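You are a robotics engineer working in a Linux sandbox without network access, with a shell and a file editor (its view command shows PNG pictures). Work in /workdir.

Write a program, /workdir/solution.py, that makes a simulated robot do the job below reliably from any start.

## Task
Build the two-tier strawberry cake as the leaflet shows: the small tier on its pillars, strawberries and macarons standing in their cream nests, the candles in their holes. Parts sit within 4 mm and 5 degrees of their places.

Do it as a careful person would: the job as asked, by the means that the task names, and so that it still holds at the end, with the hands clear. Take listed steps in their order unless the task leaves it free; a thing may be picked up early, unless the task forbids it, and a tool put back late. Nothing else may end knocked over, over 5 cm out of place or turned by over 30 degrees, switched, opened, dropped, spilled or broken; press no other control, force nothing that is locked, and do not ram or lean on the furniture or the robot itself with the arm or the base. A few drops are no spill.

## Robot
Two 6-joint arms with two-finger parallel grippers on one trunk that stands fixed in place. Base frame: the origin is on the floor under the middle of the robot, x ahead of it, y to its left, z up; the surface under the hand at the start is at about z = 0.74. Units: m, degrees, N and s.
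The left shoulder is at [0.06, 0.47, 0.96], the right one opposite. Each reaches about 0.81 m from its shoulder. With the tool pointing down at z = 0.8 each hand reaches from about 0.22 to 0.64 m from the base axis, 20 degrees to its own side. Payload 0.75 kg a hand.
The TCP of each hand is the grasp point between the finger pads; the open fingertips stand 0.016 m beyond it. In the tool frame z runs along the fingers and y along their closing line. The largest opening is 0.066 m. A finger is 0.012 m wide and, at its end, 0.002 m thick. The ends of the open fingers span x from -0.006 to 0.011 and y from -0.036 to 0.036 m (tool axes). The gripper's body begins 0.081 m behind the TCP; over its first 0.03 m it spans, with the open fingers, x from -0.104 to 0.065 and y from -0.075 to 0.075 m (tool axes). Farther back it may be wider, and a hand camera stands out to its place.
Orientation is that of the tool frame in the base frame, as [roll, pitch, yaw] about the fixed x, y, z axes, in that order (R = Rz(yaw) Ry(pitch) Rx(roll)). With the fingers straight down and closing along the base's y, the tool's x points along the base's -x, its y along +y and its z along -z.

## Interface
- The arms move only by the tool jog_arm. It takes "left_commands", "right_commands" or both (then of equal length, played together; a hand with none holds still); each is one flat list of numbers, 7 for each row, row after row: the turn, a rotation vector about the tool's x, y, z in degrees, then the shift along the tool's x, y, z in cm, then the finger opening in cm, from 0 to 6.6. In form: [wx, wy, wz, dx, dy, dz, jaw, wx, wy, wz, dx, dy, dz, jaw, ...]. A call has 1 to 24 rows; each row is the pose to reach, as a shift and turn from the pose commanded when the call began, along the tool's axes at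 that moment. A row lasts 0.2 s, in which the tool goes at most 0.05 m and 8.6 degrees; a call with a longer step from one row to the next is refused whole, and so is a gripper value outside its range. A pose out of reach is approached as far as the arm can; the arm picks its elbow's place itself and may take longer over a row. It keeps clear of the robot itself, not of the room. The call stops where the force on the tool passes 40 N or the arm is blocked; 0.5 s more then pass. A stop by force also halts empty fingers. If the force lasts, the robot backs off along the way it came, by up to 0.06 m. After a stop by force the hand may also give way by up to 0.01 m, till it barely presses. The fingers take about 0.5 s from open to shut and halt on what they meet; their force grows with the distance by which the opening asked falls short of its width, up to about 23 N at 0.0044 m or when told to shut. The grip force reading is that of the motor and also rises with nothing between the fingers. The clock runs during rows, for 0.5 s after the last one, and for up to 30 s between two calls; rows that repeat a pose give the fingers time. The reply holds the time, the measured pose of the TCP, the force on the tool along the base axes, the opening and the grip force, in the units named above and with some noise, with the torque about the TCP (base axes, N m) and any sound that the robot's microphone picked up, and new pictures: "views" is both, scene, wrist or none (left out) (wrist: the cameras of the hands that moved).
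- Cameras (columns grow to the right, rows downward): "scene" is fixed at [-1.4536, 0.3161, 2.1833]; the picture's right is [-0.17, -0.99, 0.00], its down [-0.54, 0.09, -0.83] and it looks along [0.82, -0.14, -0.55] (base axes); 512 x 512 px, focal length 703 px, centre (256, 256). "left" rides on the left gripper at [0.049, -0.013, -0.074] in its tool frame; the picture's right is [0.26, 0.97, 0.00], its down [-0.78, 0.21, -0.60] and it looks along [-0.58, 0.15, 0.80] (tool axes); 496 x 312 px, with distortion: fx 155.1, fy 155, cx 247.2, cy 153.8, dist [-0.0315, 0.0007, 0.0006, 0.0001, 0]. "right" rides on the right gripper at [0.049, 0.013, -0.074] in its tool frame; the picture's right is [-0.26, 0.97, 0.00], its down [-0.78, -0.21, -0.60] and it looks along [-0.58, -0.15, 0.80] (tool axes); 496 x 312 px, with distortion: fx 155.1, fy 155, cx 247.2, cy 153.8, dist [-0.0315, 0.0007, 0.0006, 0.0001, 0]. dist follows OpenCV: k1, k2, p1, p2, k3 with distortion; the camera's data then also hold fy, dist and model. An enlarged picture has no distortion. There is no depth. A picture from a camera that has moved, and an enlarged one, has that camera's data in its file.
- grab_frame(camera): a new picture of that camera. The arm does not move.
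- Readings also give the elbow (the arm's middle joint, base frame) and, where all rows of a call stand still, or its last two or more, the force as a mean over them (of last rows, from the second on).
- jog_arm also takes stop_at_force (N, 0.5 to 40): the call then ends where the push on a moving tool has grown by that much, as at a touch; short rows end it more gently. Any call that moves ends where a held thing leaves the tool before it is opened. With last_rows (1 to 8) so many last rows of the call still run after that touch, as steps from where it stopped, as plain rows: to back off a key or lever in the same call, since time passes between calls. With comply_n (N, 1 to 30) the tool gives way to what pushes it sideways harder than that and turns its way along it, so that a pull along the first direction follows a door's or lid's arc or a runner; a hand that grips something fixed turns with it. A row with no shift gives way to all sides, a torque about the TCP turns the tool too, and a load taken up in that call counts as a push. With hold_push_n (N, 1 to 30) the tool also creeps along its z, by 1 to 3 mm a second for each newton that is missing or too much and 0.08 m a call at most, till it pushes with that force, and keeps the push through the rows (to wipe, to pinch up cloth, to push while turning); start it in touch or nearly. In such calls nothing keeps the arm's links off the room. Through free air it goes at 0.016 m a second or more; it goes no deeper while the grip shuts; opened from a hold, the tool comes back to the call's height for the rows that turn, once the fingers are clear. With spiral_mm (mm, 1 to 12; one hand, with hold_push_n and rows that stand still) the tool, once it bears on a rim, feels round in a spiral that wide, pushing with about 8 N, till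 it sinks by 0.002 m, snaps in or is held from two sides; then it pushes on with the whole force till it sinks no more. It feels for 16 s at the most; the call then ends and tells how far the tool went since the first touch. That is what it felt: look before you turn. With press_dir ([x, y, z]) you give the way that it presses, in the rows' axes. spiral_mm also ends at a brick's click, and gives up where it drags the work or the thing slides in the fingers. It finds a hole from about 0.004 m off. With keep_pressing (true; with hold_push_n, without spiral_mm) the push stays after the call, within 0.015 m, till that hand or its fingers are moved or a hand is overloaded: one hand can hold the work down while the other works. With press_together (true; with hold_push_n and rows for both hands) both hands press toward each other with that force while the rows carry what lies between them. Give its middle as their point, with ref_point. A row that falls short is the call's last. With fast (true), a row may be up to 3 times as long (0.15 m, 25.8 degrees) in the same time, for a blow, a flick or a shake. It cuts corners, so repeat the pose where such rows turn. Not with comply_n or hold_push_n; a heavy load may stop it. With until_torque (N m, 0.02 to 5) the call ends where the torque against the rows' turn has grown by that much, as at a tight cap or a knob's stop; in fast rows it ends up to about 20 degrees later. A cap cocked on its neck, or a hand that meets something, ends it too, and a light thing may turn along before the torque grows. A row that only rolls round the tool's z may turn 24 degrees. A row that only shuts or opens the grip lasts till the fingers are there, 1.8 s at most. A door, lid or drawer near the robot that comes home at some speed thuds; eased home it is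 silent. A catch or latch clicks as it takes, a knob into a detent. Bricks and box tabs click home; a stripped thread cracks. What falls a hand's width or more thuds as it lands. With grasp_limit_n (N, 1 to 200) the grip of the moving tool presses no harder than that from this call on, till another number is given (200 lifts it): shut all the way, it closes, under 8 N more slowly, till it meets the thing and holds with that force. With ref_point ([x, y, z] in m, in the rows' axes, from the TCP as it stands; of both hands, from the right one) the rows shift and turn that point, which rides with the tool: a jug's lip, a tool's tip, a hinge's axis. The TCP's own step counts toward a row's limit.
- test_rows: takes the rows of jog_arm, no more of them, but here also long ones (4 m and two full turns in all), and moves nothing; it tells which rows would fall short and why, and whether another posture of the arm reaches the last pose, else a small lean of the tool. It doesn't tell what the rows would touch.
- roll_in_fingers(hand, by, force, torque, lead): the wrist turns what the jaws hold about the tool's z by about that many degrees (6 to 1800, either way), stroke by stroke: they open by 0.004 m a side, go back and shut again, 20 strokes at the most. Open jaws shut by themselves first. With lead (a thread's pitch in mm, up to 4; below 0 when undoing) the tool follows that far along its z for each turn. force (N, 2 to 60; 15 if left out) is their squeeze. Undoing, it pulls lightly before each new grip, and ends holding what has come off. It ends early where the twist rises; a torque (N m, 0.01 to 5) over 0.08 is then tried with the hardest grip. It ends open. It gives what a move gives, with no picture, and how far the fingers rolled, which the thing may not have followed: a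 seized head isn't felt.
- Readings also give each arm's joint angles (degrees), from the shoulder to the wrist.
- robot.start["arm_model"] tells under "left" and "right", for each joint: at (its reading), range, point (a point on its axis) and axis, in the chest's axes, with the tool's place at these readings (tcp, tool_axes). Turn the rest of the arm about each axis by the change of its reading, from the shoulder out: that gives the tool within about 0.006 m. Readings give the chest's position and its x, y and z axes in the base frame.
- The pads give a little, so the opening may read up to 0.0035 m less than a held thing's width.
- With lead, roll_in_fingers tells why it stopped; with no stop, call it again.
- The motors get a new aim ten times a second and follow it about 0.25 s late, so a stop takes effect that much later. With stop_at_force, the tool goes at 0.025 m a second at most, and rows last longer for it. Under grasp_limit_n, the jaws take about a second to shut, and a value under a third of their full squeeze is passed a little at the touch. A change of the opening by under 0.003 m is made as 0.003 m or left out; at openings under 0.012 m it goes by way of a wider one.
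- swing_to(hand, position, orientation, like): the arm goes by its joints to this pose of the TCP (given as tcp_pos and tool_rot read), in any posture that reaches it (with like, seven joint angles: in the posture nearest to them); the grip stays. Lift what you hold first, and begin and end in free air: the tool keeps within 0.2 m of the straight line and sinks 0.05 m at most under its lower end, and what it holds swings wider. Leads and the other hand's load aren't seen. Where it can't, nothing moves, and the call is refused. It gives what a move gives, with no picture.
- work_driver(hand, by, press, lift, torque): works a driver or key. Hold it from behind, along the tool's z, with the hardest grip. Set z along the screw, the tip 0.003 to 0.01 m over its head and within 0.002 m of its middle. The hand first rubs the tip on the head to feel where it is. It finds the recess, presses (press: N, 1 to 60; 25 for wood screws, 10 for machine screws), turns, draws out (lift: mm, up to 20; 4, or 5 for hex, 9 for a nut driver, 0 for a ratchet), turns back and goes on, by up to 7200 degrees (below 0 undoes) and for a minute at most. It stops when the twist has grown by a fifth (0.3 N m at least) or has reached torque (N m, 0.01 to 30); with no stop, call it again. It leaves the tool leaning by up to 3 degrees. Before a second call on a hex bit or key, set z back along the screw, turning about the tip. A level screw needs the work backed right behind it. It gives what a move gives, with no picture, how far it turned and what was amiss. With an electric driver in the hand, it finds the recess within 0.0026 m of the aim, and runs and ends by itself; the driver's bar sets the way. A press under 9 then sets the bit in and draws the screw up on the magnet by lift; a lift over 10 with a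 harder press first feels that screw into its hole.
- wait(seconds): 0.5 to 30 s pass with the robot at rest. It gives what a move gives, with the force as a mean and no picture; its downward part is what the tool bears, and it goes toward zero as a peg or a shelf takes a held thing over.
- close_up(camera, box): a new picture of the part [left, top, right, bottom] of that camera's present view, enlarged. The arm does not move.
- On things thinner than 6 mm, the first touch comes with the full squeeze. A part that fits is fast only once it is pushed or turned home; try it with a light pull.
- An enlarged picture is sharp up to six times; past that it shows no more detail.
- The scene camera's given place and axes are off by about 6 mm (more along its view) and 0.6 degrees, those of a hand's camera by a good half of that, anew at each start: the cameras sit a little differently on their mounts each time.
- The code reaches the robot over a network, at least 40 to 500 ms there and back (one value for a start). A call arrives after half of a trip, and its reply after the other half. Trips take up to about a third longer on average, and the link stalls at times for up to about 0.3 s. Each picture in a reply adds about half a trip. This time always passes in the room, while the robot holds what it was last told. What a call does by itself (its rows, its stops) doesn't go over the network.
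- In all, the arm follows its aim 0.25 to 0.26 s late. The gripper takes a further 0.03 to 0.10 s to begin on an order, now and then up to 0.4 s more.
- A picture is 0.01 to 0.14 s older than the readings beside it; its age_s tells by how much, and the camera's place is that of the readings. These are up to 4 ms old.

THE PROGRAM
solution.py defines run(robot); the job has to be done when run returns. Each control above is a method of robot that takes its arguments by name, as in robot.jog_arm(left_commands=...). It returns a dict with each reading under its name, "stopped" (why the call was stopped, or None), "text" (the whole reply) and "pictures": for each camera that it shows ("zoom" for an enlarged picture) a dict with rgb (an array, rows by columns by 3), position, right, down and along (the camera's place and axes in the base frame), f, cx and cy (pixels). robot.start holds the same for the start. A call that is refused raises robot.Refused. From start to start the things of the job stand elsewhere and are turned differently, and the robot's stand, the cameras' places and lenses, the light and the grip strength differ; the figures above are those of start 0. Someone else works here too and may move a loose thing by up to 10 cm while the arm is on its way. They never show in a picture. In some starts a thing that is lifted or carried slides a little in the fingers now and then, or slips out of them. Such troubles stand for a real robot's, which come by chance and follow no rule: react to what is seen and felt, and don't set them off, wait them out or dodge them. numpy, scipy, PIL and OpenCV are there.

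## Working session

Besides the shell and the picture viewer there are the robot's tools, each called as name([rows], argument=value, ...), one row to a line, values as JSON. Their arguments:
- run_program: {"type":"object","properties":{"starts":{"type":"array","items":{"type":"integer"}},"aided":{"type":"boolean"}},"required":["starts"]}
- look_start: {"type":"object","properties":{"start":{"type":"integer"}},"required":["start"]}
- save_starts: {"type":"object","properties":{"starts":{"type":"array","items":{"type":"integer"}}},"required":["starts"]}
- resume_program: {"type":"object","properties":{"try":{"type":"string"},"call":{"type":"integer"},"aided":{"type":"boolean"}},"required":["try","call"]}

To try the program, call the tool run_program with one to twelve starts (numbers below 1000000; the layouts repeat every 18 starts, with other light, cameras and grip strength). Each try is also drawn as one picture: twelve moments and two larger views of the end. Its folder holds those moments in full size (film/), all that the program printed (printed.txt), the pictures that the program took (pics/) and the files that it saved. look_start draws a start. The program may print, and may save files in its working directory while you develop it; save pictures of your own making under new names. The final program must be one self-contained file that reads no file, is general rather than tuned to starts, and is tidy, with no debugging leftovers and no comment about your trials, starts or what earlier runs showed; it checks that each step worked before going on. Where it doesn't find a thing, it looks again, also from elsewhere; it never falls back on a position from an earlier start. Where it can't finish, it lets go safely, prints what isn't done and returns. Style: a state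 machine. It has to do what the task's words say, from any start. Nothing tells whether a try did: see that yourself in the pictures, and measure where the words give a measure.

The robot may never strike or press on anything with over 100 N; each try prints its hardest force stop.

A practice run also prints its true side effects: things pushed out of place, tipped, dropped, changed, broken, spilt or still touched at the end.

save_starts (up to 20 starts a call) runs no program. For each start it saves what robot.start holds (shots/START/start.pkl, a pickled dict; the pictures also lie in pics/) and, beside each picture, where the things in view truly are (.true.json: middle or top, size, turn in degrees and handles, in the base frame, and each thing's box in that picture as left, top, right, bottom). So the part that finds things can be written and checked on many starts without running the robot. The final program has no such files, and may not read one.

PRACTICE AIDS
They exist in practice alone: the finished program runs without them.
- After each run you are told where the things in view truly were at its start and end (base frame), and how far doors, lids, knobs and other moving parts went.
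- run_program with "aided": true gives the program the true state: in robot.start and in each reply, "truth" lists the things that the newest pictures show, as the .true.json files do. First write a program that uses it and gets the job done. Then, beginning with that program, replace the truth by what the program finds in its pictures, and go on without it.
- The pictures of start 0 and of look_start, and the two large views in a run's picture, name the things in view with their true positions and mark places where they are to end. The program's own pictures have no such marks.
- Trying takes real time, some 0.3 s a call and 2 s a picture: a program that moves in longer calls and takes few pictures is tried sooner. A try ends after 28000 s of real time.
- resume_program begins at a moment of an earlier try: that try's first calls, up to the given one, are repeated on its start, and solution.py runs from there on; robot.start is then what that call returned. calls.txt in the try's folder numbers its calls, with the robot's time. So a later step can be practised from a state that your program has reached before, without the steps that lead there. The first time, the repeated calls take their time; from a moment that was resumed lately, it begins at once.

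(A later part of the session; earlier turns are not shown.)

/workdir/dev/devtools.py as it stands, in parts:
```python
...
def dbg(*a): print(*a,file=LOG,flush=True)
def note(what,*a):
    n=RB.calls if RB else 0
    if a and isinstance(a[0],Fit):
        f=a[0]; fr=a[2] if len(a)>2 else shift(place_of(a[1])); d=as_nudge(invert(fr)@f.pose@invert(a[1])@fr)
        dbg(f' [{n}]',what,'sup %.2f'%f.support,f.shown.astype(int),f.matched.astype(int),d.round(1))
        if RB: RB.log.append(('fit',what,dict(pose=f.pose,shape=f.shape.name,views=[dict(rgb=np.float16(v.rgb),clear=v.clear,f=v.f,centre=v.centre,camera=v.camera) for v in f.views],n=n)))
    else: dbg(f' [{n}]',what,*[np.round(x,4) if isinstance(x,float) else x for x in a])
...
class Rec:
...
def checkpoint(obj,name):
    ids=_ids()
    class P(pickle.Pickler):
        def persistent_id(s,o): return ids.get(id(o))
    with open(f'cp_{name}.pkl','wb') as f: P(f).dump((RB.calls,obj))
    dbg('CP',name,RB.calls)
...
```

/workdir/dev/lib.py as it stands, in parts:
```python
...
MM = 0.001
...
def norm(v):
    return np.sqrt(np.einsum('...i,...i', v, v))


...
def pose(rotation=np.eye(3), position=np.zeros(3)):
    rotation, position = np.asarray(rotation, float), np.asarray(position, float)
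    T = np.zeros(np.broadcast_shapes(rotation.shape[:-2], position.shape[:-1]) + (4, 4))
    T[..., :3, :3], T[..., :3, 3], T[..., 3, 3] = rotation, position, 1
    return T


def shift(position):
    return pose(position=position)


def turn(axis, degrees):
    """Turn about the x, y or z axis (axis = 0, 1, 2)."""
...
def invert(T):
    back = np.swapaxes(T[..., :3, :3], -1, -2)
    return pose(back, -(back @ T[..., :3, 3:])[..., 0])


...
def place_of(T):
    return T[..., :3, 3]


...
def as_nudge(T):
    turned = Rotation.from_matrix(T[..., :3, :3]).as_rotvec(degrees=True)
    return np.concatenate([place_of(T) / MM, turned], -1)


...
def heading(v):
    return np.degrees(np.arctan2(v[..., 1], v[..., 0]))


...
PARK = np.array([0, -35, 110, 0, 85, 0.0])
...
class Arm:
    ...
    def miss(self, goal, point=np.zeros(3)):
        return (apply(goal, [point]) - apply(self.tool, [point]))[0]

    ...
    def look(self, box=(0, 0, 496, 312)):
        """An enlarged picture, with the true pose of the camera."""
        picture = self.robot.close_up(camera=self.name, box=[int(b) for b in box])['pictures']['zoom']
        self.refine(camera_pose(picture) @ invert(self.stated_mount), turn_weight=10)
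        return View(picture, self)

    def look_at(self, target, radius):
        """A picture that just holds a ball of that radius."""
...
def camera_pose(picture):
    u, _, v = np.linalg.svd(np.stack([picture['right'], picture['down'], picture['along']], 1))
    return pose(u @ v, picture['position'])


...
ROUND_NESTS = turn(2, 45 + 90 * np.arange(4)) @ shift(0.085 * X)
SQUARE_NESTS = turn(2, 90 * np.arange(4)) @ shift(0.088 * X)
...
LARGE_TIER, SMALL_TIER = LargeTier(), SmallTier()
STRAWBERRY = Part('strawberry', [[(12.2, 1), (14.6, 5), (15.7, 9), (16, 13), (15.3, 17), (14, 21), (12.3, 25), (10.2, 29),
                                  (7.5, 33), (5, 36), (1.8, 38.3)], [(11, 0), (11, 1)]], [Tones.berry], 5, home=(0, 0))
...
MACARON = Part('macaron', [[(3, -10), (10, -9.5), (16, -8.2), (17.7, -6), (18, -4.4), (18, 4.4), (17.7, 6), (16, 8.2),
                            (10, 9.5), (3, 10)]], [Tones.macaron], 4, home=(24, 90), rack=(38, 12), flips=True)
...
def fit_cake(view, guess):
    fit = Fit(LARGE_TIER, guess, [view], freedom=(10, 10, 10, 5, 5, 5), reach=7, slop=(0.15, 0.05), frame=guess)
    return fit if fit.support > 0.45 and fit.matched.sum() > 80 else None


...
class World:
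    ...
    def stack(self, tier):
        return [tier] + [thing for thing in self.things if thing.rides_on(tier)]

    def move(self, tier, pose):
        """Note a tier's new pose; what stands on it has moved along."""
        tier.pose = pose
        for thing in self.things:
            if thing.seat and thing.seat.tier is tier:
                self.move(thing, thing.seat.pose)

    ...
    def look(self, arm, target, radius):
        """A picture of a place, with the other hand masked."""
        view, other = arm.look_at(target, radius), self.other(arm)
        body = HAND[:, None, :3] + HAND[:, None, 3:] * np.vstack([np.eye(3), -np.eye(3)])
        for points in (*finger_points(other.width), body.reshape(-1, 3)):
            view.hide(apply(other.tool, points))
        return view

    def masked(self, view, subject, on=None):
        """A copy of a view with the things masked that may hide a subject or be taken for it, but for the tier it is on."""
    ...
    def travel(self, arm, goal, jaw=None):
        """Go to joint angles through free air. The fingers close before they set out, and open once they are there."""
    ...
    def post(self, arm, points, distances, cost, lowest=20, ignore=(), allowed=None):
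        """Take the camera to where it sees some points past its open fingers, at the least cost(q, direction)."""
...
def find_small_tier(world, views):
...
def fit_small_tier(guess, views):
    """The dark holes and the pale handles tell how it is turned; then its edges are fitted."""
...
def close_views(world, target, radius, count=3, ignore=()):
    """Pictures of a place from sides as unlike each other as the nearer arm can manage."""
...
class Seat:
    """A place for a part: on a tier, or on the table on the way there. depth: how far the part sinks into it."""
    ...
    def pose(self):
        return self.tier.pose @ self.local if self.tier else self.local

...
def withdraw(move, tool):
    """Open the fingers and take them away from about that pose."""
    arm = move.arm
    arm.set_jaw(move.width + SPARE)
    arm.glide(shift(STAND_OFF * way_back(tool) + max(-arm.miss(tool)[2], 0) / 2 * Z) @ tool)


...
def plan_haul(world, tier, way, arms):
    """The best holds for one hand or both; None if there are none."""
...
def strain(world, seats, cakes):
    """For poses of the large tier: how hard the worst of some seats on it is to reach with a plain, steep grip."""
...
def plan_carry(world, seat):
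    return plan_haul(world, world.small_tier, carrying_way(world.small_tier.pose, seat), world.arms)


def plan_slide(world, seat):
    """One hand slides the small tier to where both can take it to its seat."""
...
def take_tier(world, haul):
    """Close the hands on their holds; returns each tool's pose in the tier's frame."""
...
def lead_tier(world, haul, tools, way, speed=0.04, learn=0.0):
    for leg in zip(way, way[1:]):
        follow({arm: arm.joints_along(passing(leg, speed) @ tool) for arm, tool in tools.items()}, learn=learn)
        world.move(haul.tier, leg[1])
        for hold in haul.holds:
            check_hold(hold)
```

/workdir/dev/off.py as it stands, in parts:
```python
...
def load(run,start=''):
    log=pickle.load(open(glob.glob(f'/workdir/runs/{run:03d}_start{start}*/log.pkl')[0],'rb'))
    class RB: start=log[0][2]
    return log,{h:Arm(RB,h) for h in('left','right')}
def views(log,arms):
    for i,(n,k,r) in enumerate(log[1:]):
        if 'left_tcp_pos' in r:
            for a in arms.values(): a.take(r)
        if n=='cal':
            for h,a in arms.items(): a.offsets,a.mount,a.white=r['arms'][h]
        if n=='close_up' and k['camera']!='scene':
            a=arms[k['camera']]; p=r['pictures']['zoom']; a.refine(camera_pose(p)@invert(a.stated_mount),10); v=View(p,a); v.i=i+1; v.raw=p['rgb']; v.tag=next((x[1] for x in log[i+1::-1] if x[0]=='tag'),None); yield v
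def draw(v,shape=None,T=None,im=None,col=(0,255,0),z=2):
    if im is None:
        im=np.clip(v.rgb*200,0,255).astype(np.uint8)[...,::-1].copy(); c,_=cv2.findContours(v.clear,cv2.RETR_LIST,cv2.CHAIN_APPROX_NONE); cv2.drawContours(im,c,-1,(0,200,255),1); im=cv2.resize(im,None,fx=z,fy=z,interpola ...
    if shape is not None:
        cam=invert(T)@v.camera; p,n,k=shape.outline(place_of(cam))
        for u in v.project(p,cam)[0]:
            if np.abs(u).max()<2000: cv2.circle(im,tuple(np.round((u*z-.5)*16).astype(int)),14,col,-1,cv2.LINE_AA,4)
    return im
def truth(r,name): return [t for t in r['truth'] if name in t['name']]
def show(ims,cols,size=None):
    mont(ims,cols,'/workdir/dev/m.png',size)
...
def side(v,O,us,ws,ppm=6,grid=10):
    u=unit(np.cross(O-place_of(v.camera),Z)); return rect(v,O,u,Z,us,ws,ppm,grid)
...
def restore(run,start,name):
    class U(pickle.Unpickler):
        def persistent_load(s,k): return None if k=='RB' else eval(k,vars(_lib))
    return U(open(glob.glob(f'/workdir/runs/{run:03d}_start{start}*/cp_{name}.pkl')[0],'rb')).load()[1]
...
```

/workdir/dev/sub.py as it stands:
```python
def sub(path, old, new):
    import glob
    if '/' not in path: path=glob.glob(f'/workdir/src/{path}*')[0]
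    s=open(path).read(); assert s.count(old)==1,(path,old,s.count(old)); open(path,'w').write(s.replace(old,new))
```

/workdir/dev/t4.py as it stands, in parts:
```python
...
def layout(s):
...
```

```bash
cd /workdir; cat dev/devtools.py dev/e1.py dev/e3.py dev/off.py dev/f.py dev/s.py dev/p.sh dev/build.sh dev/sub.py dev/t4.py dev/t11.py
```

```text
import pickle, time, traceback, io, os, glob
np.set_printoptions(precision=2,suppress=True,linewidth=200)
LOG=open('dbg.txt','w'); RB=None
def dbg(*a): print(*a,file=LOG,flush=True)
def note(what,*a):
    n=RB.calls if RB else 0
    if a and isinstance(a[0],Fit):
        f=a[0]; fr=a[2] if len(a)>2 else shift(place_of(a[1])); d=as_nudge(invert(fr)@f.pose@invert(a[1])@fr)
        dbg(f' [{n}]',what,'sup %.2f'%f.support,f.shown.astype(int),f.matched.astype(int),d.round(1))
        if RB: RB.log.append(('fit',what,dict(pose=f.pose,shape=f.shape.name,views=[dict(rgb=np.float16(v.rgb),clear=v.clear,f=v.f,centre=v.centre,camera=v.camera) for v in f.views],n=n)))
    else: dbg(f' [{n}]',what,*[np.round(x,4) if isinstance(x,float) else x for x in a])
_fi=Fit.__init__
def _init(s,shape,guess,views,*a,**k): _fi(s,shape,guess,views,*a,**k); s.shape=shape; s.views=views
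Fit.__init__=_init
class Rec:
    def __init__(s,robot):
        s.r=robot; s.T={}; s.log=[('start',{},robot.start)]; s.start=robot.start; s.Refused=robot.Refused; s.last=robot.start; s.calls=0; s.truth={}
    def __getattr__(s,n):
        def f(**k):
            t=time.time(); s.calls+=1; r=getattr(s.r,n)(**k); s.T[n]=s.T.get(n,0)+np.array([1,time.time()-t]); s.log.append((n,k,r))
            if 'time_s' in r: s.last=r
            if 'truth' in r: s.truth=r['truth']
            if r.get('stopped') or any(x in r['text'].lower() for x in ('thud','click','crack','heard','sound')): dbg('   !!',s.calls,n,r.get('stopped'),r['text'][:160].replace('\n',' '))
            return r
        return f
    def save(s,name='log.pkl'): pickle.dump(s.log,open(name,'wb'))
def _ids():
    G=globals(); ids={id(v):k for k,v in G.items() if isinstance(v,(Solid,Block,Rec)) or (isinstance(v,type) and v.__module__==Arm.__module__)}
    ids.update({id(p.rack):k+'.rack' for k,p in G.items() if isinstance(p,Part) and p.rack}); return ids
def checkpoint(obj,name):
    ids=_ids()
    class P(pickle.Pickler):
        def persistent_id(s,o): return ids.get(id(o))
    with open(f'cp_{name}.pkl','wb') as f: P(f).dump((RB.calls,obj))
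    dbg('CP',name,RB.calls)
def restore(run,name):
    class U(pickle.Unpickler):
        def persistent_load(s,k): return eval(k,globals())
    RB.calls,obj=U(open(glob.glob(f'/workdir/runs/{run}*/cp_{name}.pkl')[0],'rb')).load(); return obj
def radial(arm,p,tilt,roll=0,daz=0):
    p=np.asarray(p,float); return shift(p)@turn(2,heading(p-arm.shoulder)+daz)@turn(1,180-tilt)@turn(2,roll)
def truth(r,name): return [t for t in (r['truth'] if isinstance(r,dict) else r) if name in t['name']]
def run(robot):
    global RB
    RB=rb=Rec(robot); t0=time.time()
    try: experiment(rb)
    except Exception: dbg(traceback.format_exc()); print(traceback.format_exc()[-300:])
    dbg('real',round(time.time()-t0),'cpu',round(time.process_time()),'sim',rb.last.get('time_s'),rb.T); rb.save(); LOG.close()
def tag(rb,*t): rb.log.append(('tag',t,{}))
def begin(rb):
    w=World(rb); t=time.time()
    for a in w.arms: a.renew_aim()
    C,m=calibrate(w); tr=truth(rb.start,'large')[0]
    dbg('cal',round(time.time()-t),len(rb.log),place_of(C)*1000,round(heading(C[:3,0]),1),tr['centre'],tr['yaw'],np.percentile(m,[50,100]))
    w.cake=Thing(LARGE_TIER,C); w.things.append(w.cake); w.off=place_of(C)-np.array(tr['centre']); w.off[2]=0
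    rb.log.append(('cal',{},dict(cake=C,arms={a.name:(a.offsets,a.mount,a.white) for a in w.arms})))
    return w
def transfer(w,m):
    dbg('MOVE',m.part.shape.name,m.arm.name,round(m.cost,1),m.part.middle*1000,'->',m.seat.entry*1000,'tilt',round(angle_between(axis_of(m.part_pose@m.pick),-Z)),round(angle_between(axis_of(m.seat.pose@m.place),-Z)),'t',RB.last['time_s'])
    come_near(w,m); take_hold(w,m); bring_over(w,m); line_up(w,m); lower(w,m); let_go(w,m); check_seat(w,m)
    T=truth(RB.truth,m.part.shape.name); c=truth(RB.truth,'large')
    if T and c:
        t=min(T,key=lambda t:norm(t['centre']+w.off-m.part.middle)); dbg('   TRUE',(np.array(t['centre'])-c[0]['centre']-(m.part.middle-place_of(w.cake.pose))-.033*Z)*1000,t.get('tilt'),t['yaw'])
def experiment(rb):
    w=begin(rb); tag(rb,'survey')
    vs=survey(w); dbg('views',len(vs),'small',w.small_tier and place_of(w.small_tier.pose),len(w.boards))
    for sh in PARTS:
        for p in find_parts(w,sh,vs,*BENCH,sh.count): add_part(w,p)
        dbg(sh.name,[(p.at_home,(p.middle*1000).round().tolist()) for p in w.parts(sh)])
    checkpoint(w,'survey')
    far=lambda x:-norm(place_of(x.pose)-w.arms[1].shoulder)
    for seats in (sorted([Seat(PILLAR,w.cake,h@shift(-PILLAR_DEPTH*Z),PILLAR_DEPTH) for h in HOLES],key=far),
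                  sorted([Seat(STRAWBERRY,w.cake,h,NEST_HEIGHT) for h in ROUND_NESTS],key=far),
                  sorted([Seat(MACARON,w.cake,h@shift(.018*Z)@turn(1,90),NEST_HEIGHT) for h in SQUARE_NESTS],key=far)):
        for seat in seats:
            pl=Planner(w); ms=[m for m in (pl.direct(p,seat) for p in w.parts(seat.shape) if not p.seat) if m]
            if not ms: dbg('no move',seat.shape.name,seat.entry); continue
            transfer(w,min(ms,key=lambda m:m.cost))
        checkpoint(w,seats[0].shape.name)
def st(name='small'): t=truth(RB.truth,name); return t and (t[0]['centre'],t[0]['yaw'],t[0]['tilt'])
D=lambda T:(int(T[0,3]*1000),int(T[1,3]*1000),int(heading(T[:3,0])))
def snap(w,h):
    for m in h.holds: m.arm.look()
    dbg(st(),[(m.arm.width,m.arm.force) for m in h.holds])
def experiment(rb):
    w=restore(f'027_start0','strawberry'); t=w.small_tier; t.at_home=False; w.cake_origin=w.cake.pose
    seat=Seat(SMALL_TIER,w.cake,shift(.105*Z)@turn(2,-90),.01)
    h=plan_haul(w,w.cake,[w.cake.pose,shift([-.035,-.01,0])@w.cake.pose@turn(2,-8)],w.arms); dbg('shift',[D(T) for T in h.way],h.cost)
    tools=take_tier(w,h); lead_tier(w,h,tools,h.way); dbg(st('large'),[a.miss(h.way[-1]@T)*1000 for a,T in tools.items()])
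    for m in h.holds: withdraw(m,m.arm.tool)
    a=w.arms[0]; w.travel(w.arms[1],PARK); w.post(a,place_of(w.cake.pose),(.22,.3),lambda q,side:norm(q-a.q)/200-side[:,2],lowest=50,ignore=w.things)
    v=w.masked(a.look_at(place_of(w.cake.pose),.14),w.cake); f=fit_cake(v,w.cake.pose); note('cake',f,w.cake.pose); w.move(w.cake,f.pose); dbg(st('large'))
    h=plan_slide(w,seat); dbg('slide',[D(T) for T in h.way],h.cost)
    tools=take_tier(w,h); lead_tier(w,h,tools,[h.way[0]]+[shift(MM*Z)@T for T in h.way[1:]]); snap(w,h)
    for m in h.holds: withdraw(m,m.arm.tool)
    f=fit_small_tier(h.way[-1],close_views(w,t.middle,.09,2,ignore=[t])); note('small',f,h.way[-1]); t.pose=f.pose; dbg(st())
    h=plan_carry(w,seat); dbg('carry',h.cost,[m.pick[:3,2] for m in h.holds])
    tools=take_tier(w,h); snap(w,h)
    for k in range(2): lead_tier(w,h,tools,h.way[k:k+2],learn=.3); snap(w,h); dbg([a.miss(h.way[k+1]@T)*1000 for a,T in tools.items()])
    lead_tier(w,h,tools,[h.way[2],shift(.014*Z)@h.way[3]],learn=.5); snap(w,h); dbg([a.miss(t.pose@T)*1000 for a,T in tools.items()],st('large'))
    checkpoint((w,h,tools,seat),'hover')
    lead_tier(w,h,tools,[t.pose,shift(-.001*Z)@h.way[3]]); snap(w,h); dbg([a.miss(t.pose@T)*1000 for a,T in tools.items()])
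    for m in h.holds: withdraw(m,m.arm.tool)
    snap(w,h); checkpoint((w,seat),'tier')
import pickle,sys,glob,time,os
sys.path.insert(0,'/workdir/dev'); from lib import *; from mont import mont
np.set_printoptions(precision=2,suppress=True,linewidth=200)
def load(run,start=''):
    log=pickle.load(open(glob.glob(f'/workdir/runs/{run:03d}_start{start}*/log.pkl')[0],'rb'))
    class RB: start=log[0][2]
    return log,{h:Arm(RB,h) for h in('left','right')}
def views(log,arms):
    for i,(n,k,r) in enumerate(log[1:]):
        if 'left_tcp_pos' in r:
            for a in arms.values(): a.take(r)
        if n=='cal':
            for h,a in arms.items(): a.offsets,a.mount,a.white=r['arms'][h]
        if n=='close_up' and k['camera']!='scene':
            a=arms[k['camera']]; p=r['pictures']['zoom']; a.refine(camera_pose(p)@invert(a.stated_mount),10); v=View(p,a); v.i=i+1; v.raw=p['rgb']; v.tag=next((x[1] for x in log[i+1::-1] if x[0]=='tag'),None); yield v
def draw(v,shape=None,T=None,im=None,col=(0,255,0),z=2):
    if im is None:
        im=np.clip(v.rgb*200,0,255).astype(np.uint8)[...,::-1].copy(); c,_=cv2.findContours(v.clear,cv2.RETR_LIST,cv2.CHAIN_APPROX_NONE); cv2.drawContours(im,c,-1,(0,200,255),1); im=cv2.resize(im,None,fx=z,fy=z,interpolation=cv2.INTER_CUBIC)
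    if shape is not None:
        cam=invert(T)@v.camera; p,n,k=shape.outline(place_of(cam))
        for u in v.project(p,cam)[0]:
            if np.abs(u).max()<2000: cv2.circle(im,tuple(np.round((u*z-.5)*16).astype(int)),14,col,-1,cv2.LINE_AA,4)
    return im
def truth(r,name): return [t for t in r['truth'] if name in t['name']]
def show(ims,cols,size=None):
    mont(ims,cols,'/workdir/dev/m.png',size)
if os.path.exists('/workdir/dev/m.png'): os.remove('/workdir/dev/m.png')
def rect(v,O,u,w,us,ws,ppm=6,grid=10):
    U,W=np.meshgrid(np.arange(us[0],us[1],1/ppm),np.arange(ws[1],ws[0],-1/ppm))
    px,_=v.project(O+U[...,None]*MM*u+W[...,None]*MM*w); im=np.clip(v.sample(v.rgb,px)*200,0,255).astype(np.uint8)[...,::-1].copy(); ov=im.copy()
    for a in range(-300,301,grid):
        x=int(round((a-us[0])*ppm)); y=int(round((ws[1]-a)*ppm))
        cv2.line(ov,(x,0),(x,9999),(0,255,255),1); cv2.line(ov,(0,y),(9999,y),(0,255,255),1)
        cv2.putText(im,str(a),(x+1,10),0,.35,(0,0,0),1); cv2.putText(im,str(a),(1,y-1),0,.35,(0,0,0),1)
    return cv2.addWeighted(im,.78,ov,.22,0)
def side(v,O,us,ws,ppm=6,grid=10):
    u=unit(np.cross(O-place_of(v.camera),Z)); return rect(v,O,u,Z,us,ws,ppm,grid)
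def tagged(run,s):
    log,arms=load(run,s); V={}
    for v in views(log,arms):
        if v.tag: V.setdefault(v.tag[0],[]).append(v)
    return log,arms,V
SHAPES={s.name:s for s in (LARGE_TIER,SMALL_TIER,*PARTS)}
def fits(run,start,what='',lo=0,hi=1e9):
    log=pickle.load(open(glob.glob(f'/workdir/runs/{run:03d}_start{start}*/log.pkl')[0],'rb')); out=[]
    for n,k,r in log:
        if n=='fit' and any(k.startswith(x) for x in what.split(',')) and lo<=r['n']<=hi:
            vs=[]
            for d in r['views']:
                v=View.__new__(View); v.__dict__=dict(d); v.rgb=np.float32(v.rgb); vs.append(v)
            out.append((k,r['n'],SHAPES[r['shape']],r['pose'],vs))
    return out
def crop(v,sh,T,label='',size=330):
    im=draw(v,sh,T); u=v.project(apply(T,sh.skin))[0]*2; c=(u.min(0)+u.max(0))/2; h=min(np.ptp(u,axis=0).max()*.62+12,max(im.shape[:2])/2)
    c=np.clip(c,0,im.shape[1::-1]); k=size/(2*h); im=cv2.warpAffine(im,np.array([[k,0,size/2-k*c[0]],[0,k,size/2-k*c[1]]]),(size,size),flags=cv2.INTER_AREA if k<1 else cv2.INTER_LINEAR)
    cv2.putText(im,label,(3,14),0,.5,(255,255,0),1); return im
import lib as _lib, types
def restore(run,start,name):
    class U(pickle.Unpickler):
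        def persistent_load(s,k): return None if k=='RB' else eval(k,vars(_lib))
    return U(open(glob.glob(f'/workdir/runs/{run:03d}_start{start}*/cp_{name}.pkl')[0],'rb')).load()[1]
def cmap(w,k=4):
    H=(w.clutter<0).sum(2); im=cv2.resize(cv2.applyColorMap(np.clip(H*15,0,255).astype(np.uint8),cv2.COLORMAP_JET)[::-1,::-1],None,fx=k,fy=k,interpolation=cv2.INTER_NEAREST)
    for th in w.things[3:]: cv2.circle(im,(int((.755-th.middle[1])*k*100),int((.945-th.middle[0])*k*100)),int(getattr(th.shape,'radius',.003)*k*100),(255,255,255),1)
    return im
from off import *
# usage: f.py run what start[:lo:hi] ...
run,what=int(sys.argv[1]),sys.argv[2]; ims=[]
for a in sys.argv[3:]:
    a=[int(x) for x in a.split(':')]
    for k,n,sh,T,vs in fits(run,a[0],what,*a[1:]): ims+=[crop(v,sh,T,f'{a[0]} {k} {n}') for v in vs]
show(ims[:20],5 if len(ims)>12 else 4)
import sys,glob,re
# compact summary: s.py run [starts]
run=sys.argv[1]
for d in sorted(glob.glob(f'/workdir/runs/{int(run):03d}_*')):
    st=re.search(r'start(\d+)',d).group(1)
    if len(sys.argv)>2 and st not in sys.argv[2:]: continue
    print('==',d.split('/')[-1]); cur=None
    def flush():
        if cur: print(cur['h'],f"n{cur['near']} tk{cur['take']} ln{cur['line']} g{min(cur['g'] or [0])} a{min(cur['a'] or [0])}",cur.get('lo',''),cur.get('seat',''),cur.get('true',''))
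    for l in open(d+'/dbg.txt'):
        l=re.sub(r'\s+',' ',l).strip().replace('[ ','[').replace(' ]',']'); w=l.split()
        if not w: continue
        if w[0]=='MOVE':
            flush(); m=re.match(r'MOVE (\w{3})\w* (\w)\w* (\S+) .*-> \[(\d+)\S* (-?\d+)\S* (\d+).* tilt (\d+) (\d+) t (\d+)',l); cur=dict(h='%s %s c%s (%s,%s,%s) %s/%s t%s'%m.groups(),near='',take=0,line=0,g=[],a=[])
        elif w[0].startswith('[') and cur and w[1] in ('near','take','width','grip','line','anchor','lower','seat'):
            k=w[1]
            if k=='near': cur['near']=w[3]; cur['h']+=' '+w[0]
            if k in('take','line'): cur[k]+=1
            if k=='grip': cur['g'].append(float(w[3]))
            if k=='anchor': cur['a'].append(float(w[4]))
            if k=='lower': cur['lo']='lo'+str([round(float(x),1) for x in re.search(r'\[([^\]]*)\] \[',l[6:]).group(1).split()]).replace(',','')
            if k=='seat': cur['seat']='s'+w[3]+l[l.rindex('['):]
        elif w[0]=='TRUE' and cur: cur['true']=l[5:]
        elif w[0] in('File','CP','views','strawberry','macaron','candle','pillar') or '~~' in l or '^^' in l: pass
        else: flush(); cur=None; print('  ',l[:170])
    flush()
#!/bin/bash
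d=$(ls -d /workdir/runs/*_start$1 /workdir/runs/*_start$1_* 2>/dev/null | sort | tail -1); [ -z "$1" ] && d=$(ls -d /workdir/runs/* | tail -1); echo $d; cat $d/dbg.txt | sed 's/  */ /g'
#!/bin/bash
# usage: dev/build.sh [experiment.py]  -> solution.py
cd /workdir; python3 - "$@" <<'P'
import glob,sys
parts=[open(f).read().strip('\n') for f in sorted(glob.glob('src/*.py'))]
lib='\n\n\n'.join(parts)+'\n'
open('dev/lib.py','w').write(lib)
if len(sys.argv)>1: lib+='\n\n'+open('dev/devtools.py').read()+'\n\n'+open(sys.argv[1]).read()
open('solution.py','w').write(lib); compile(lib,'solution.py','exec')
P
def sub(path, old, new):
    import glob
    if '/' not in path: path=glob.glob(f'/workdir/src/{path}*')[0]
    s=open(path).read(); assert s.count(old)==1,(path,old,s.count(old)); open(path,'w').write(s.replace(old,new))
from off import *
import json
def layout(s):
    st=pickle.load(open(f'/workdir/shots/{s}/start.pkl','rb'))
    class RB: start=st
    w=World(RB); w.set_clutter(GRID[...,2]<TABLE-1+(GRID[...,0]>.9)*1.1); T={}
    for f in glob.glob(f'/workdir/shots/{s}/pics/*.true.json'):
        d=json.load(open(f)); d=d if isinstance(d,list) else d.get('things',d)
        for t in d: T[t['name'],tuple(t['centre'])]=t
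    get=lambda n:[t for t in T.values() if n in t['name']]
    c=get('large')[0]; w.cake=Thing(LARGE_TIER,shift([*c['centre'][:2],.814])@turn(2,(c['yaw']+45)%90-45))
    c=get('small')[0]; w.small_tier=Thing(SMALL_TIER,shift([*c['centre'][:2],.801])@turn(2,c['yaw'])); w.things+=[w.cake,w.small_tier]
    for sh in (PILLAR,CANDLE,STRAWBERRY):
        for t in get(sh.name):
            w.things.append(Thing(sh,shift([*t['centre'][:2],sh.home]),True))
            if sh.rack: w.racks.append(Thing(sh.rack,shift([*t['centre'][:2],TABLE])))
    w.things+=w.racks
    return w
def mincost(w,sh,T,rise):
    o=[]
    for a in w.arms:
        c,l=best_stances(w,a,Thing(sh,T),rise); o.append((c+GRIPS[sh].cost).min())
    return min(o)
if __name__=='__main__':
  for s in range(18):
    w=layout(s); t=time.time(); C=w.cake.pose; out=[]
    seats=sorted([Seat(PILLAR,w.cake,h@shift(-PILLAR_DEPTH*Z),PILLAR_DEPTH) for h in HOLES],key=lambda x:-norm(place_of(x.pose)-w.arms[1].shoulder))
    for seat in seats:
        pl=Planner(w); ms=[m for m in (pl.direct(p,seat) for p in w.parts(PILLAR) if not p.seat) if m]
        if ms: m=min(ms,key=lambda m:m.cost); m.part.pose=seat.pose; m.part.seat=seat; out.append(round(m.cost))
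        else: out.append('X'); w.things.append(Thing(PILLAR,seat.pose)); w.things[-1].seat=seat
    b=[mincost(w,STRAWBERRY,C@n,.021) for n in ROUND_NESTS]; w.things+=[Thing(STRAWBERRY,C@n) for n in ROUND_NESTS]
    m=[mincost(w,MACARON,C@n@shift(.018*Z)@turn(1,90),.021) for n in SQUARE_NESTS]
    print(s,place_of(C)[:2],round(heading(C[:3,0])),out,np.round(b),np.round(m),round(time.time()-t,1))
from t4 import *
D=lambda T:(int(T[0,3]*1000),int(T[1,3]*1000),int(heading(T[:3,0])))
G=lambda m:(round(angle_between(axis_of(m.pick),-Z)),'up' if m.pick[0,0]*m.pick[0,3]<0 else 'dn',round(float(m.cost),1))
def fill(w,seats):
    for s in seats: t=Thing(s.shape,s.pose); t.seat=s; s.part=t; w.things.append(t)
def sh(w,seats):
    t=time.time(); d=strain(w,seats,w.cake.pose[None])[0]; h=plan_shift(w,seats)
    if h: w.move(w.cake,h.way[-1])
    print('  shift %.1f'%d,h and ([D(T) for T in h.way],round(float(h.cost),1),round(float(strain(w,seats,w.cake.pose[None])[0]),1)),'%.0fs'%(time.time()-t),end='')
for s in map(int,sys.argv[1:]):
    w=layout(s); w.cake_origin=w.cake.pose=shift(.002*Z)@w.cake.pose; w.things=[t for t in w.things if t.shape is not PILLAR]; print(s,end='')
    fill(w,[Seat(PILLAR,w.cake,h@shift(-.05*Z),.05) for h in HOLES])
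    nests=[Seat(STRAWBERRY,w.cake,n,.007) for n in ROUND_NESTS]+[Seat(MACARON,w.cake,n@shift(.018*Z)@turn(1,90),.007) for n in SQUARE_NESTS]
    sh(w,nests); w.things=[t for t in w.things if t.shape is not STRAWBERRY]; fill(w,nests)
    seat=Seat(SMALL_TIER,w.cake,shift(.105*Z)@turn(2,-90),.01); sh(w,[seat]); t=time.time()
    h=plan_carry(w,seat); print('\n    direct',h and round(h.cost,1),end=' ')
    h=plan_slide(w,seat)
    if h:
        with w.supposing(w.small_tier,h.way[-1]): c=plan_carry(w,seat)
        print(round(h.cost,1),[D(T) for T in h.way],G(h.holds[0]),[G(m) for m in c.holds],round(time.time()-t,1))
    else: print(None,round(time.time()-t,1))
```

```bash
cd /workdir; cat > dev/e3.py <<'E'
def st(name='small'): t=truth(RB.truth,name); return t and (t[0]['centre'],t[0]['yaw'],t[0]['tilt'])
D=lambda T:(int(T[0,3]*1000),int(T[1,3]*1000),int(heading(T[:3,0])))
def snap(w,h):
    for m in h.holds: m.arm.look()
    dbg(st(),[(m.arm.width,m.arm.force) for m in h.holds])
def refind(w):
    t=w.small_tier; n=find_small_tier(w,close_views(w,t.middle,.16,3,ignore=w.things)); t.pose=n.pose; dbg('refound',D(t.pose),st())
def felt(tools,T):
    own=np.array([place_of(T@x) for x in tools.values()]); now=np.array([place_of(a.tool) for a in tools])
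    return shift((now.mean(0)-own.mean(0))*[1,1,0]+own.mean(0))@turn(2,heading(now[1]-now[0])-heading(own[1]-own[0]))@shift(-own.mean(0))@T
def experiment(rb):
    w=restore(f'027_start0','strawberry'); t=w.small_tier; t.at_home=False; w.cake_origin=w.cake.pose
    seat=Seat(SMALL_TIER,w.cake,shift(.105*Z)@turn(2,-90),.01)
    h=plan_haul(w,w.cake,[w.cake.pose,shift([-.035,-.01,0])@w.cake.pose@turn(2,-12)],w.arms); dbg('shift',[D(T) for T in h.way],h.cost)
    tools=take_tier(w,h); lead_tier(w,h,tools,h.way); aim=goal=h.way[-1]
    for _ in range(3):
        r=felt(tools,goal); dbg('felt',D(r),D(aim)); 
        if norm(as_nudge(invert(r)@goal))<2.5: break
        new=goal@invert(r)@aim; lead_tier(w,h,tools,[aim,new]); aim=new
    r=felt(tools,goal); lead_tier(w,h,tools,[aim,r]); dbg('felt',D(r),D(felt(tools,goal)))
    for m in h.holds: withdraw(m,m.arm.tool)
    a=w.arms[0]; w.travel(w.arms[1],PARK); w.post(a,place_of(w.cake.pose),(.22,.3),lambda q,side:norm(q-a.q)/200-side[:,2],lowest=50,ignore=w.things)
    v=w.masked(a.look_at(place_of(w.cake.pose),.14),w.cake); f=fit_cake(v,w.cake.pose); note('cake',f,w.cake.pose); w.move(w.cake,f.pose); dbg(D(f.pose),st('large'))
    checkpoint(w,'shifted')
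    for k in range(3):
        h=plan_slide(w,seat); dbg('slide',[D(T) for T in h.way],h.cost)
        try: tools=take_tier(w,h); break
        except Astray: refind(w)
    lead_tier(w,h,tools,[h.way[0]]+[shift(MM*Z)@T for T in h.way[1:]]); snap(w,h)
    for m in h.holds: withdraw(m,m.arm.tool)
    f=fit_small_tier(h.way[-1],close_views(w,t.middle,.09,2,ignore=[t])); note('small',f,h.way[-1]); t.pose=f.pose; dbg(D(t.pose),st())
    checkpoint((w,seat),'slid')
    h=plan_carry(w,seat); dbg('carry',h.cost,[m.pick[:3,2] for m in h.holds])
    tools=take_tier(w,h); snap(w,h)
    for k in range(2): lead_tier(w,h,tools,h.way[k:k+2],learn=.3); snap(w,h); dbg([a.miss(h.way[k+1]@T)*1000 for a,T in tools.items()])
    lead_tier(w,h,tools,[h.way[2],shift(.014*Z)@h.way[3]],learn=.5); snap(w,h); dbg([a.miss(t.pose@T)*1000 for a,T in tools.items()],st('large'))
    checkpoint((w,h,tools,seat),'hover')
    lead_tier(w,h,tools,[t.pose,shift(-.001*Z)@h.way[3]]); snap(w,h); dbg([a.miss(t.pose@T)*1000 for a,T in tools.items()])
    for m in h.holds: withdraw(m,m.arm.tool)
    snap(w,h); checkpoint((w,seat),'tier')
E
dev/build.sh dev/e3.py
```

```text
(no output)
```

resume_program(try="027_start0", call=390, aided=true)

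```text
start 0: the program ran to its end; ended at 799 s after 43 calls; force stops 0; side effects: none; picture: runs/037_start0/film.png
truly, at the start (base frame, m): large cake tier middle [0.545, 0.018, 0.781], turned -92.0 degrees; small cake tier middle [0.382, -0.251, 0.774], turned -52.0 degrees; cake pillar middle [0.578, -0.243, 0.798], turned -82.0 degrees; cake pillar middle [0.585, -0.295, 0.798], turned -82.0 degrees; cake pillar middle [0.593, -0.346, 0.798], turned -82.0 degrees; cake pillar middle [0.6, -0.398, 0.798], turned -82.0 degrees; birthday candle middle [0.525, -0.237, 0.788], turned -82.0 degrees; birthday candle middle [0.531, -0.282, 0.788], turned -82.0 degrees; birthday candle middle [0.538, -0.328, 0.788], turned -82.0 degrees; birthday candle middle [0.544, -0.373, 0.788], turned -82.0 degrees; birthday candle middle [0.55, -0.419, 0.788], turned -82.0 degrees; hulled strawberry middle [0.284, 0.009, 0.759], turned -70.0 degrees; hulled strawberry middle [0.505, 0.239, 0.767], turned 152.0 degrees; hulled strawberry middle [0.692, 0.319, 0.759], turned -104.0 degrees; hulled strawberry middle [0.314, 0.123, 0.759], turned 47.0 degrees; hulled strawberry middle [0.684, 0.242, 0.759], turned 104.0 degrees
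truly, at the end (base frame, m): large cake tier middle [0.513, 0.007, 0.781], turned -96.0 degrees; small cake tier middle [0.415, -0.212, 0.774], turned -52.0 degrees; cake pillar middle [0.547, 0.034, 0.818], turned 0.0 degrees; cake pillar middle [0.487, 0.04, 0.818], turned -30.0 degrees; cake pillar middle [0.54, -0.027, 0.818], turned -33.0 degrees; cake pillar middle [0.48, -0.02, 0.818], turned -44.0 degrees; birthday candle middle [0.524, -0.237, 0.788], turned -82.0 degrees; birthday candle middle [0.531, -0.282, 0.788], turned -82.0 degrees; birthday candle middle [0.537, -0.328, 0.788], turned -82.0 degrees; birthday candle middle [0.544, -0.373, 0.788], turned -82.0 degrees; birthday candle middle [0.55, -0.419, 0.788], turned -82.0 degrees; hulled strawberry middle [0.448, -0.047, 0.835], turned -151.0 degrees; hulled strawberry middle [0.461, 0.073, 0.835], turned 133.0 degrees; hulled strawberry middle [0.692, 0.319, 0.759], turned -104.0 degrees; hulled strawberry middle [0.567, -0.059, 0.835], turned 23.0 degrees; hulled strawberry middle [0.581, 0.06, 0.835], turned 83.0 degrees
refind
    t=w.small_tier; n=find_small_tier(w,close_views(w,t.middle,.16,3,ignore=w.things)); t.pose=n.pose; dbg('refound',D(t.pose),st())
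                                                                                               ^^^^^^
AttributeError: 'NoneType' object has no attribute 'pose'
```

```bash
cd /workdir; dev/p.sh 0
```

```text
/workdir/runs/037_start0
shift [(548, 19, -1), (513, 9, -13)] 0.19951137228866048
 [394] near sup 0.98 [60] [59] [-0.7 0.6 -0.4 -0.1 -0.2 -0.1]
 [397] take [ 1.03 -0.38 1.76]
 [398] width 0.0132 0.014
 [400] near sup 0.84 [44] [37] [-1.6 -1.1 -0.7 0. -0.4 0. ]
 [405] take [-0.88 -0.05 0.54]
 [406] width 0.013 0.014
felt (519, 8, -6) (513, 9, -13)
felt (516, 8, -8) (507, 10, -20)
felt (515, 8, -8) (504, 12, -25)
felt (515, 9, -9) (516, 8, -8)
 [419] cake sup 0.79 [310] [244] [ 1.5 -1.1 -0.3 0.1 -0.5 3.8]
(517, 8, -5) ([0.513, 0.007, 0.781], -96.0, 0)
CP shifted 419
slide [(386, -249, -51), (370, -224, -66), (355, -199, -80)] 2.7842288821155594
 [423] near sup 0.24 [66] [16] [ 4.9 -0.1 -0. 0.3 0.7 1.4]
Traceback (most recent call last):
 File "solution.py", line 1933, in experiment
 try: tools=take_tier(w,h); break
 ~~~~~~~~~^^^^^
 File "solution.py", line 1835, in take_tier
 come_near(world, hold)
 ~~~~~~~~~^^^^^^^^^^^^^
 File "solution.py", line 1502, in come_near
 raise Astray(part)
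<run_path>.Astray: the small tier is not where it was

During handling of the above exception, another exception occurred:

Traceback (most recent call last):
 File "solution.py", line 1893, in run
 try: experiment(rb)
 ~~~~~~~~~~^^^^
 File "solution.py", line 1934, in experiment
 except Astray: refind(w)
 ~~~~~~^^^
 File "solution.py", line 1913, in refind
 t=w.small_tier; n=find_small_tier(w,close_views(w,t.middle,.16,3,ignore=w.things)); t.pose=n.pose; dbg('refound',D(t.pose),st())
 ^^^^^^
AttributeError: 'NoneType' object has no attribute 'pose'

real 111 cpu 4 sim 799.0 {'jog_arm': array([ 36. , 103.89]), 'close_up': array([7. , 3.97])}
```

```bash
cd /workdir/dev; ls ../shots | tr '\n' ' '; ls ../shots/0/pics; python3 -c "
from off import *
ims=[]
for s in range(18):
    im=cv2.imread(f'/workdir/shots/{s}/pics/'+[f for f in os.listdir(f'/workdir/shots/{s}/pics') if f.endswith('scene.png')][0])
    st=pickle.load(open(f'/workdir/shots/{s}/start.pkl','rb')); p=st['pictures']['scene']; C=camera_pose(p)
    x,y=np.meshgrid(np.arange(.85,.15,-.0025),np.arange(.6,-.6,-.0025),indexing='ij'); P=(np.stack([x,y,0*x+.75],-1)-C[:3,3])@C[:3,:3]
    u=(P[...,:2]/P[...,2:]*p['f']+[p['cx'],p['cy']]).astype(np.float32); o=cv2.remap(p['rgb'][...,::-1].copy(),u,None,cv2.INTER_CUBIC); cv2.putText(o,str(s),(3,16),0,.6,(0,255,255),2); ims.append(o)
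show(ims[:12],3)"
```

```text
0 1 10 11 12 13 14 15 16 17 2 3 4 5 6 7 8 9 000_left.json
000_left.png
000_left.true.json
000_right.json
000_right.png
000_right.true.json
000_scene.json
000_scene.png
000_scene.true.json
```

View /workdir/dev/m.png

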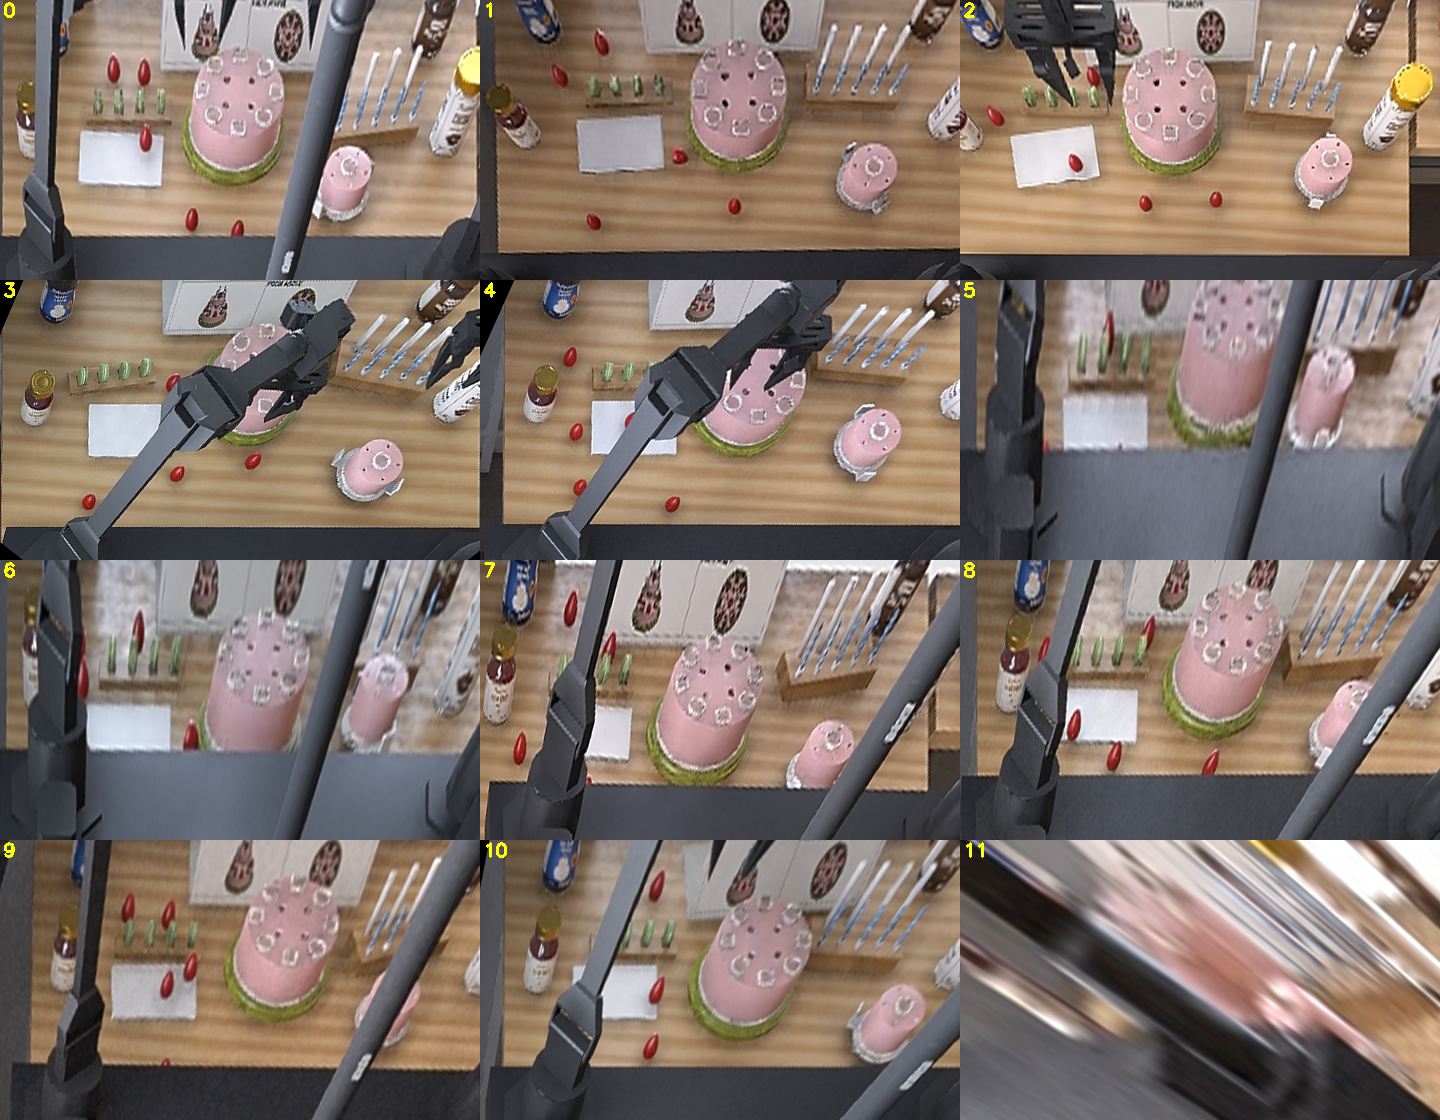

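```bash
cd /workdir/dev; cat > t14.py <<'E'
from t4 import *
for s in range(18):
    w=layout(s); w.cake.pose=shift(.002*Z)@w.cake.pose
    nests=[Seat(STRAWBERRY,w.cake,n,.007) for n in ROUND_NESTS]+[Seat(MACARON,w.cake,n@shift(.018*Z)@turn(1,90),.007) for n in SQUARE_NESTS]
    seat=Seat(SMALL_TIER,w.cake,shift(.105*Z)@turn(2,-90),.01)
    d=np.arange(0,.13,.02); G=shift(-np.outer(d,X)+.005*X)@w.cake.pose
    print(s,place_of(w.cake.pose)[:2],round(heading(w.cake.pose[:3,0])),'berry',strain(w,nests[:4],G).round(),'mac',strain(w,nests[4:],G).round(),'tier',strain(w,[seat],G[:4]).round())
E
timeout 300 python3 t14.py
cat > t.py <<'E'
from off import *
log,arms=load(37,0); w=restore(37,0,'shifted')
for a in w.arms: arms[a.name].offsets,arms[a.name].mount,arms[a.name].white=a.offsets,a.mount,a.white
vs=list(views(log,arms))[-4:]
show([draw(v,SMALL_TIER,w.small_tier.pose,z=1) for v in vs],2)
E
python3 t.py
```

```text
0 [0.55 0.02] -2 berry [0. 0. 0. 0. 0. 0. 0.] mac [20. 20. 20. 20.  1.  0.  0.] tier [0. 0. 0. 0.]
1 [ 0.55 -0.05] 2 berry [0. 0. 0. 0. 0. 0. 0.] mac [20. 20. 20.  1.  0.  0.  0.] tier [20.  1.  0.  0.]
2 [0.55 0.06] 1 berry [0. 0. 0. 0. 0. 0. 0.] mac [20. 20. 20.  0.  0.  0.  0.] tier [20. 20.  1.  0.]
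3 [ 0.56 -0.01] -1 berry [0. 0. 0. 0. 0. 0. 0.] mac [20. 20. 20. 20. 20.  0.  0.] tier [20.  0.  0.  0.]
4 [ 0.53 -0.03] -3 berry [0. 0. 0. 0. 0. 0. 0.] mac [20. 20.  0.  0.  0.  0.  0.] tier [1. 0. 0. 0.]
5 [ 0.54 -0.05] 0 berry [0. 0. 0. 0. 0. 0. 0.] mac [20. 20.  1.  0.  0.  0.  0.] tier [20.  1.  0.  0.]
6 [ 0.43 -0.01] -3 berry [0. 0. 0. 0. 0. 0. 0.] mac [0. 0. 0. 0. 0. 0. 0.] tier [0. 0. 0. 0.]
7 [0.46 0.06] 8 berry [0. 0. 0. 0. 0. 0. 0.] mac [0. 0. 0. 0. 0. 0. 0.] tier [0. 0. 0. 0.]
8 [ 0.55 -0.04] 0 berry [0. 0. 0. 0. 0. 0. 0.] mac [20. 20. 20.  1.  0.  0.  0.] tier [20.  1.  0.  0.]
9 [ 0.55 -0.06] -6 berry [0. 0. 0. 0. 0. 0. 0.] mac [20. 20.  0.  0.  0.  0.  0.] tier [20. 20.  2.  0.]
10 [ 0.49 -0.04] 1 berry [0. 0. 0. 0. 0. 0. 0.] mac [20.  0.  0.  0.  0.  0.  0.] tier [0. 0. 0. 0.]
11 [ 0.53 -0.06] 0 berry [0. 0. 0. 0. 0. 0. 0.] mac [20. 20.  0.  0.  0.  0.  0.] tier [20.  1.  0.  0.]
12 [ 0.49 -0.01] 1 berry [0. 0. 0. 0. 0. 0. 0.] mac [20. 20.  0.  0.  0.  0.  0.] tier [0. 0. 0. 0.]
13 [ 0.43 -0.06] 4 berry [0. 0. 0. 0. 0. 0. 0.] mac [0. 0. 0. 0. 0. 0. 0.] tier [0. 0. 0. 0.]
14 [0.53 0.01] 2 berry [0. 0. 0. 0. 0. 0. 0.] mac [20. 20. 20.  1.  0.  0.  0.] tier [0. 0. 0. 0.]
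15 [ 0.38 -0.1 ] 9 berry [0. 0. 0. 0. 0. 0. 0.] mac [0. 0. 0. 0. 0. 0. 0.] tier [1. 1. 1. 1.]
16 [ 0.55 -0.06] 1 berry [0. 0. 0. 0. 0. 0. 0.] mac [20. 20. 20.  0.  0.  0.  0.] tier [20.  1.  0.  0.]
17 [ 0.53 -0.04] 6 berry [0. 0. 0. 0. 0. 0. 0.] mac [20. 20. 20.  1.  0.  0.  0.] tier [0. 0. 0. 0.]Traceback (most recent call last):
  File "/workdir/dev/t.py", line 2, in <module>
    log,arms=load(37,0); w=restore(37,0,'shifted')
             ~~~~^^^^^^
  File "/workdir/dev/off.py", line 7, in load
    return log,{h:Arm(RB,h) for h in('left','right')}
                  ~~~^^^^^^
  File "/workdir/dev/lib.py", line 143, in __init__
    self.stated_mount = invert(self.read_pose) @ camera_pose(robot.start['pictures'][name])
                                                             ~~~~~~~~~~~~~~~~~~~~~~~^^^^^^
KeyError: 'left'
```

View /workdir/dev/m.png

```text
The path /workdir/dev/m.png does not exist. Please provide a valid path.
```

```bash
cd /workdir/dev; python3 - <<'E'
from sub import sub
sub('/workdir/dev/off.py',"""    class RB: start=log[0][2]
""","""    class RB: start=log[0][2] if 'left' in log[0][2]['pictures'] and 'right' in log[0][2]['pictures'] else pickle.load(open(f'/workdir/shots/{int(start or 0)%18}/start.pkl','rb'))
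""")
E
python3 t.py
```

```text
Traceback (most recent call last):
  File "/workdir/dev/t.py", line 2, in <module>
    log,arms=load(37,0); w=restore(37,0,'shifted')
             ~~~~^^^^^^
  File "/workdir/dev/off.py", line 6, in load
    class RB: start=log[0][2] if 'left' in log[0][2]['pictures'] and 'right' in log[0][2]['pictures'] else pickle.load(open(f'/workdir/shots/{int(start or 0)%18}/start.pkl','rb'))
  File "/workdir/dev/off.py", line 6, in RB
    class RB: start=log[0][2] if 'left' in log[0][2]['pictures'] and 'right' in log[0][2]['pictures'] else pickle.load(open(f'/workdir/shots/{int(start or 0)%18}/start.pkl','rb'))
                                                                                                                                                  ^^^^^
NameError: name 'start' is not defined. Did you mean: 'Part'?
```

View /workdir/dev/m.png

```text
The path /workdir/dev/m.png does not exist. Please provide a valid path.
```

```bash
cd /workdir/dev; python3 - <<'E'
from sub import sub
sub('/workdir/dev/off.py',"""    class RB: start=log[0][2] if 'left' in log[0][2]['pictures'] and 'right' in log[0][2]['pictures'] else pickle.load(open(f'/workdir/shots/{int(start or 0)%18}/start.pkl','rb'))
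""","""    s0=log[0][2] if 'left' in log[0][2]['pictures'] and 'right' in log[0][2]['pictures'] else pickle.load(open(f'/workdir/shots/{int(start or 0)%18}/start.pkl','rb'))
    class RB: start=s0
""")
E
cat > t.py <<'E'
from off import *
log,arms=load(37,0); w=restore(37,0,'shifted')
arms={a.name:a for a in w.arms}
vs=list(views(log,arms))[-4:]
show([draw(v,SMALL_TIER,w.small_tier.pose,z=1) for v in vs],2)
E
python3 t.py
```

```text
(no output)
```

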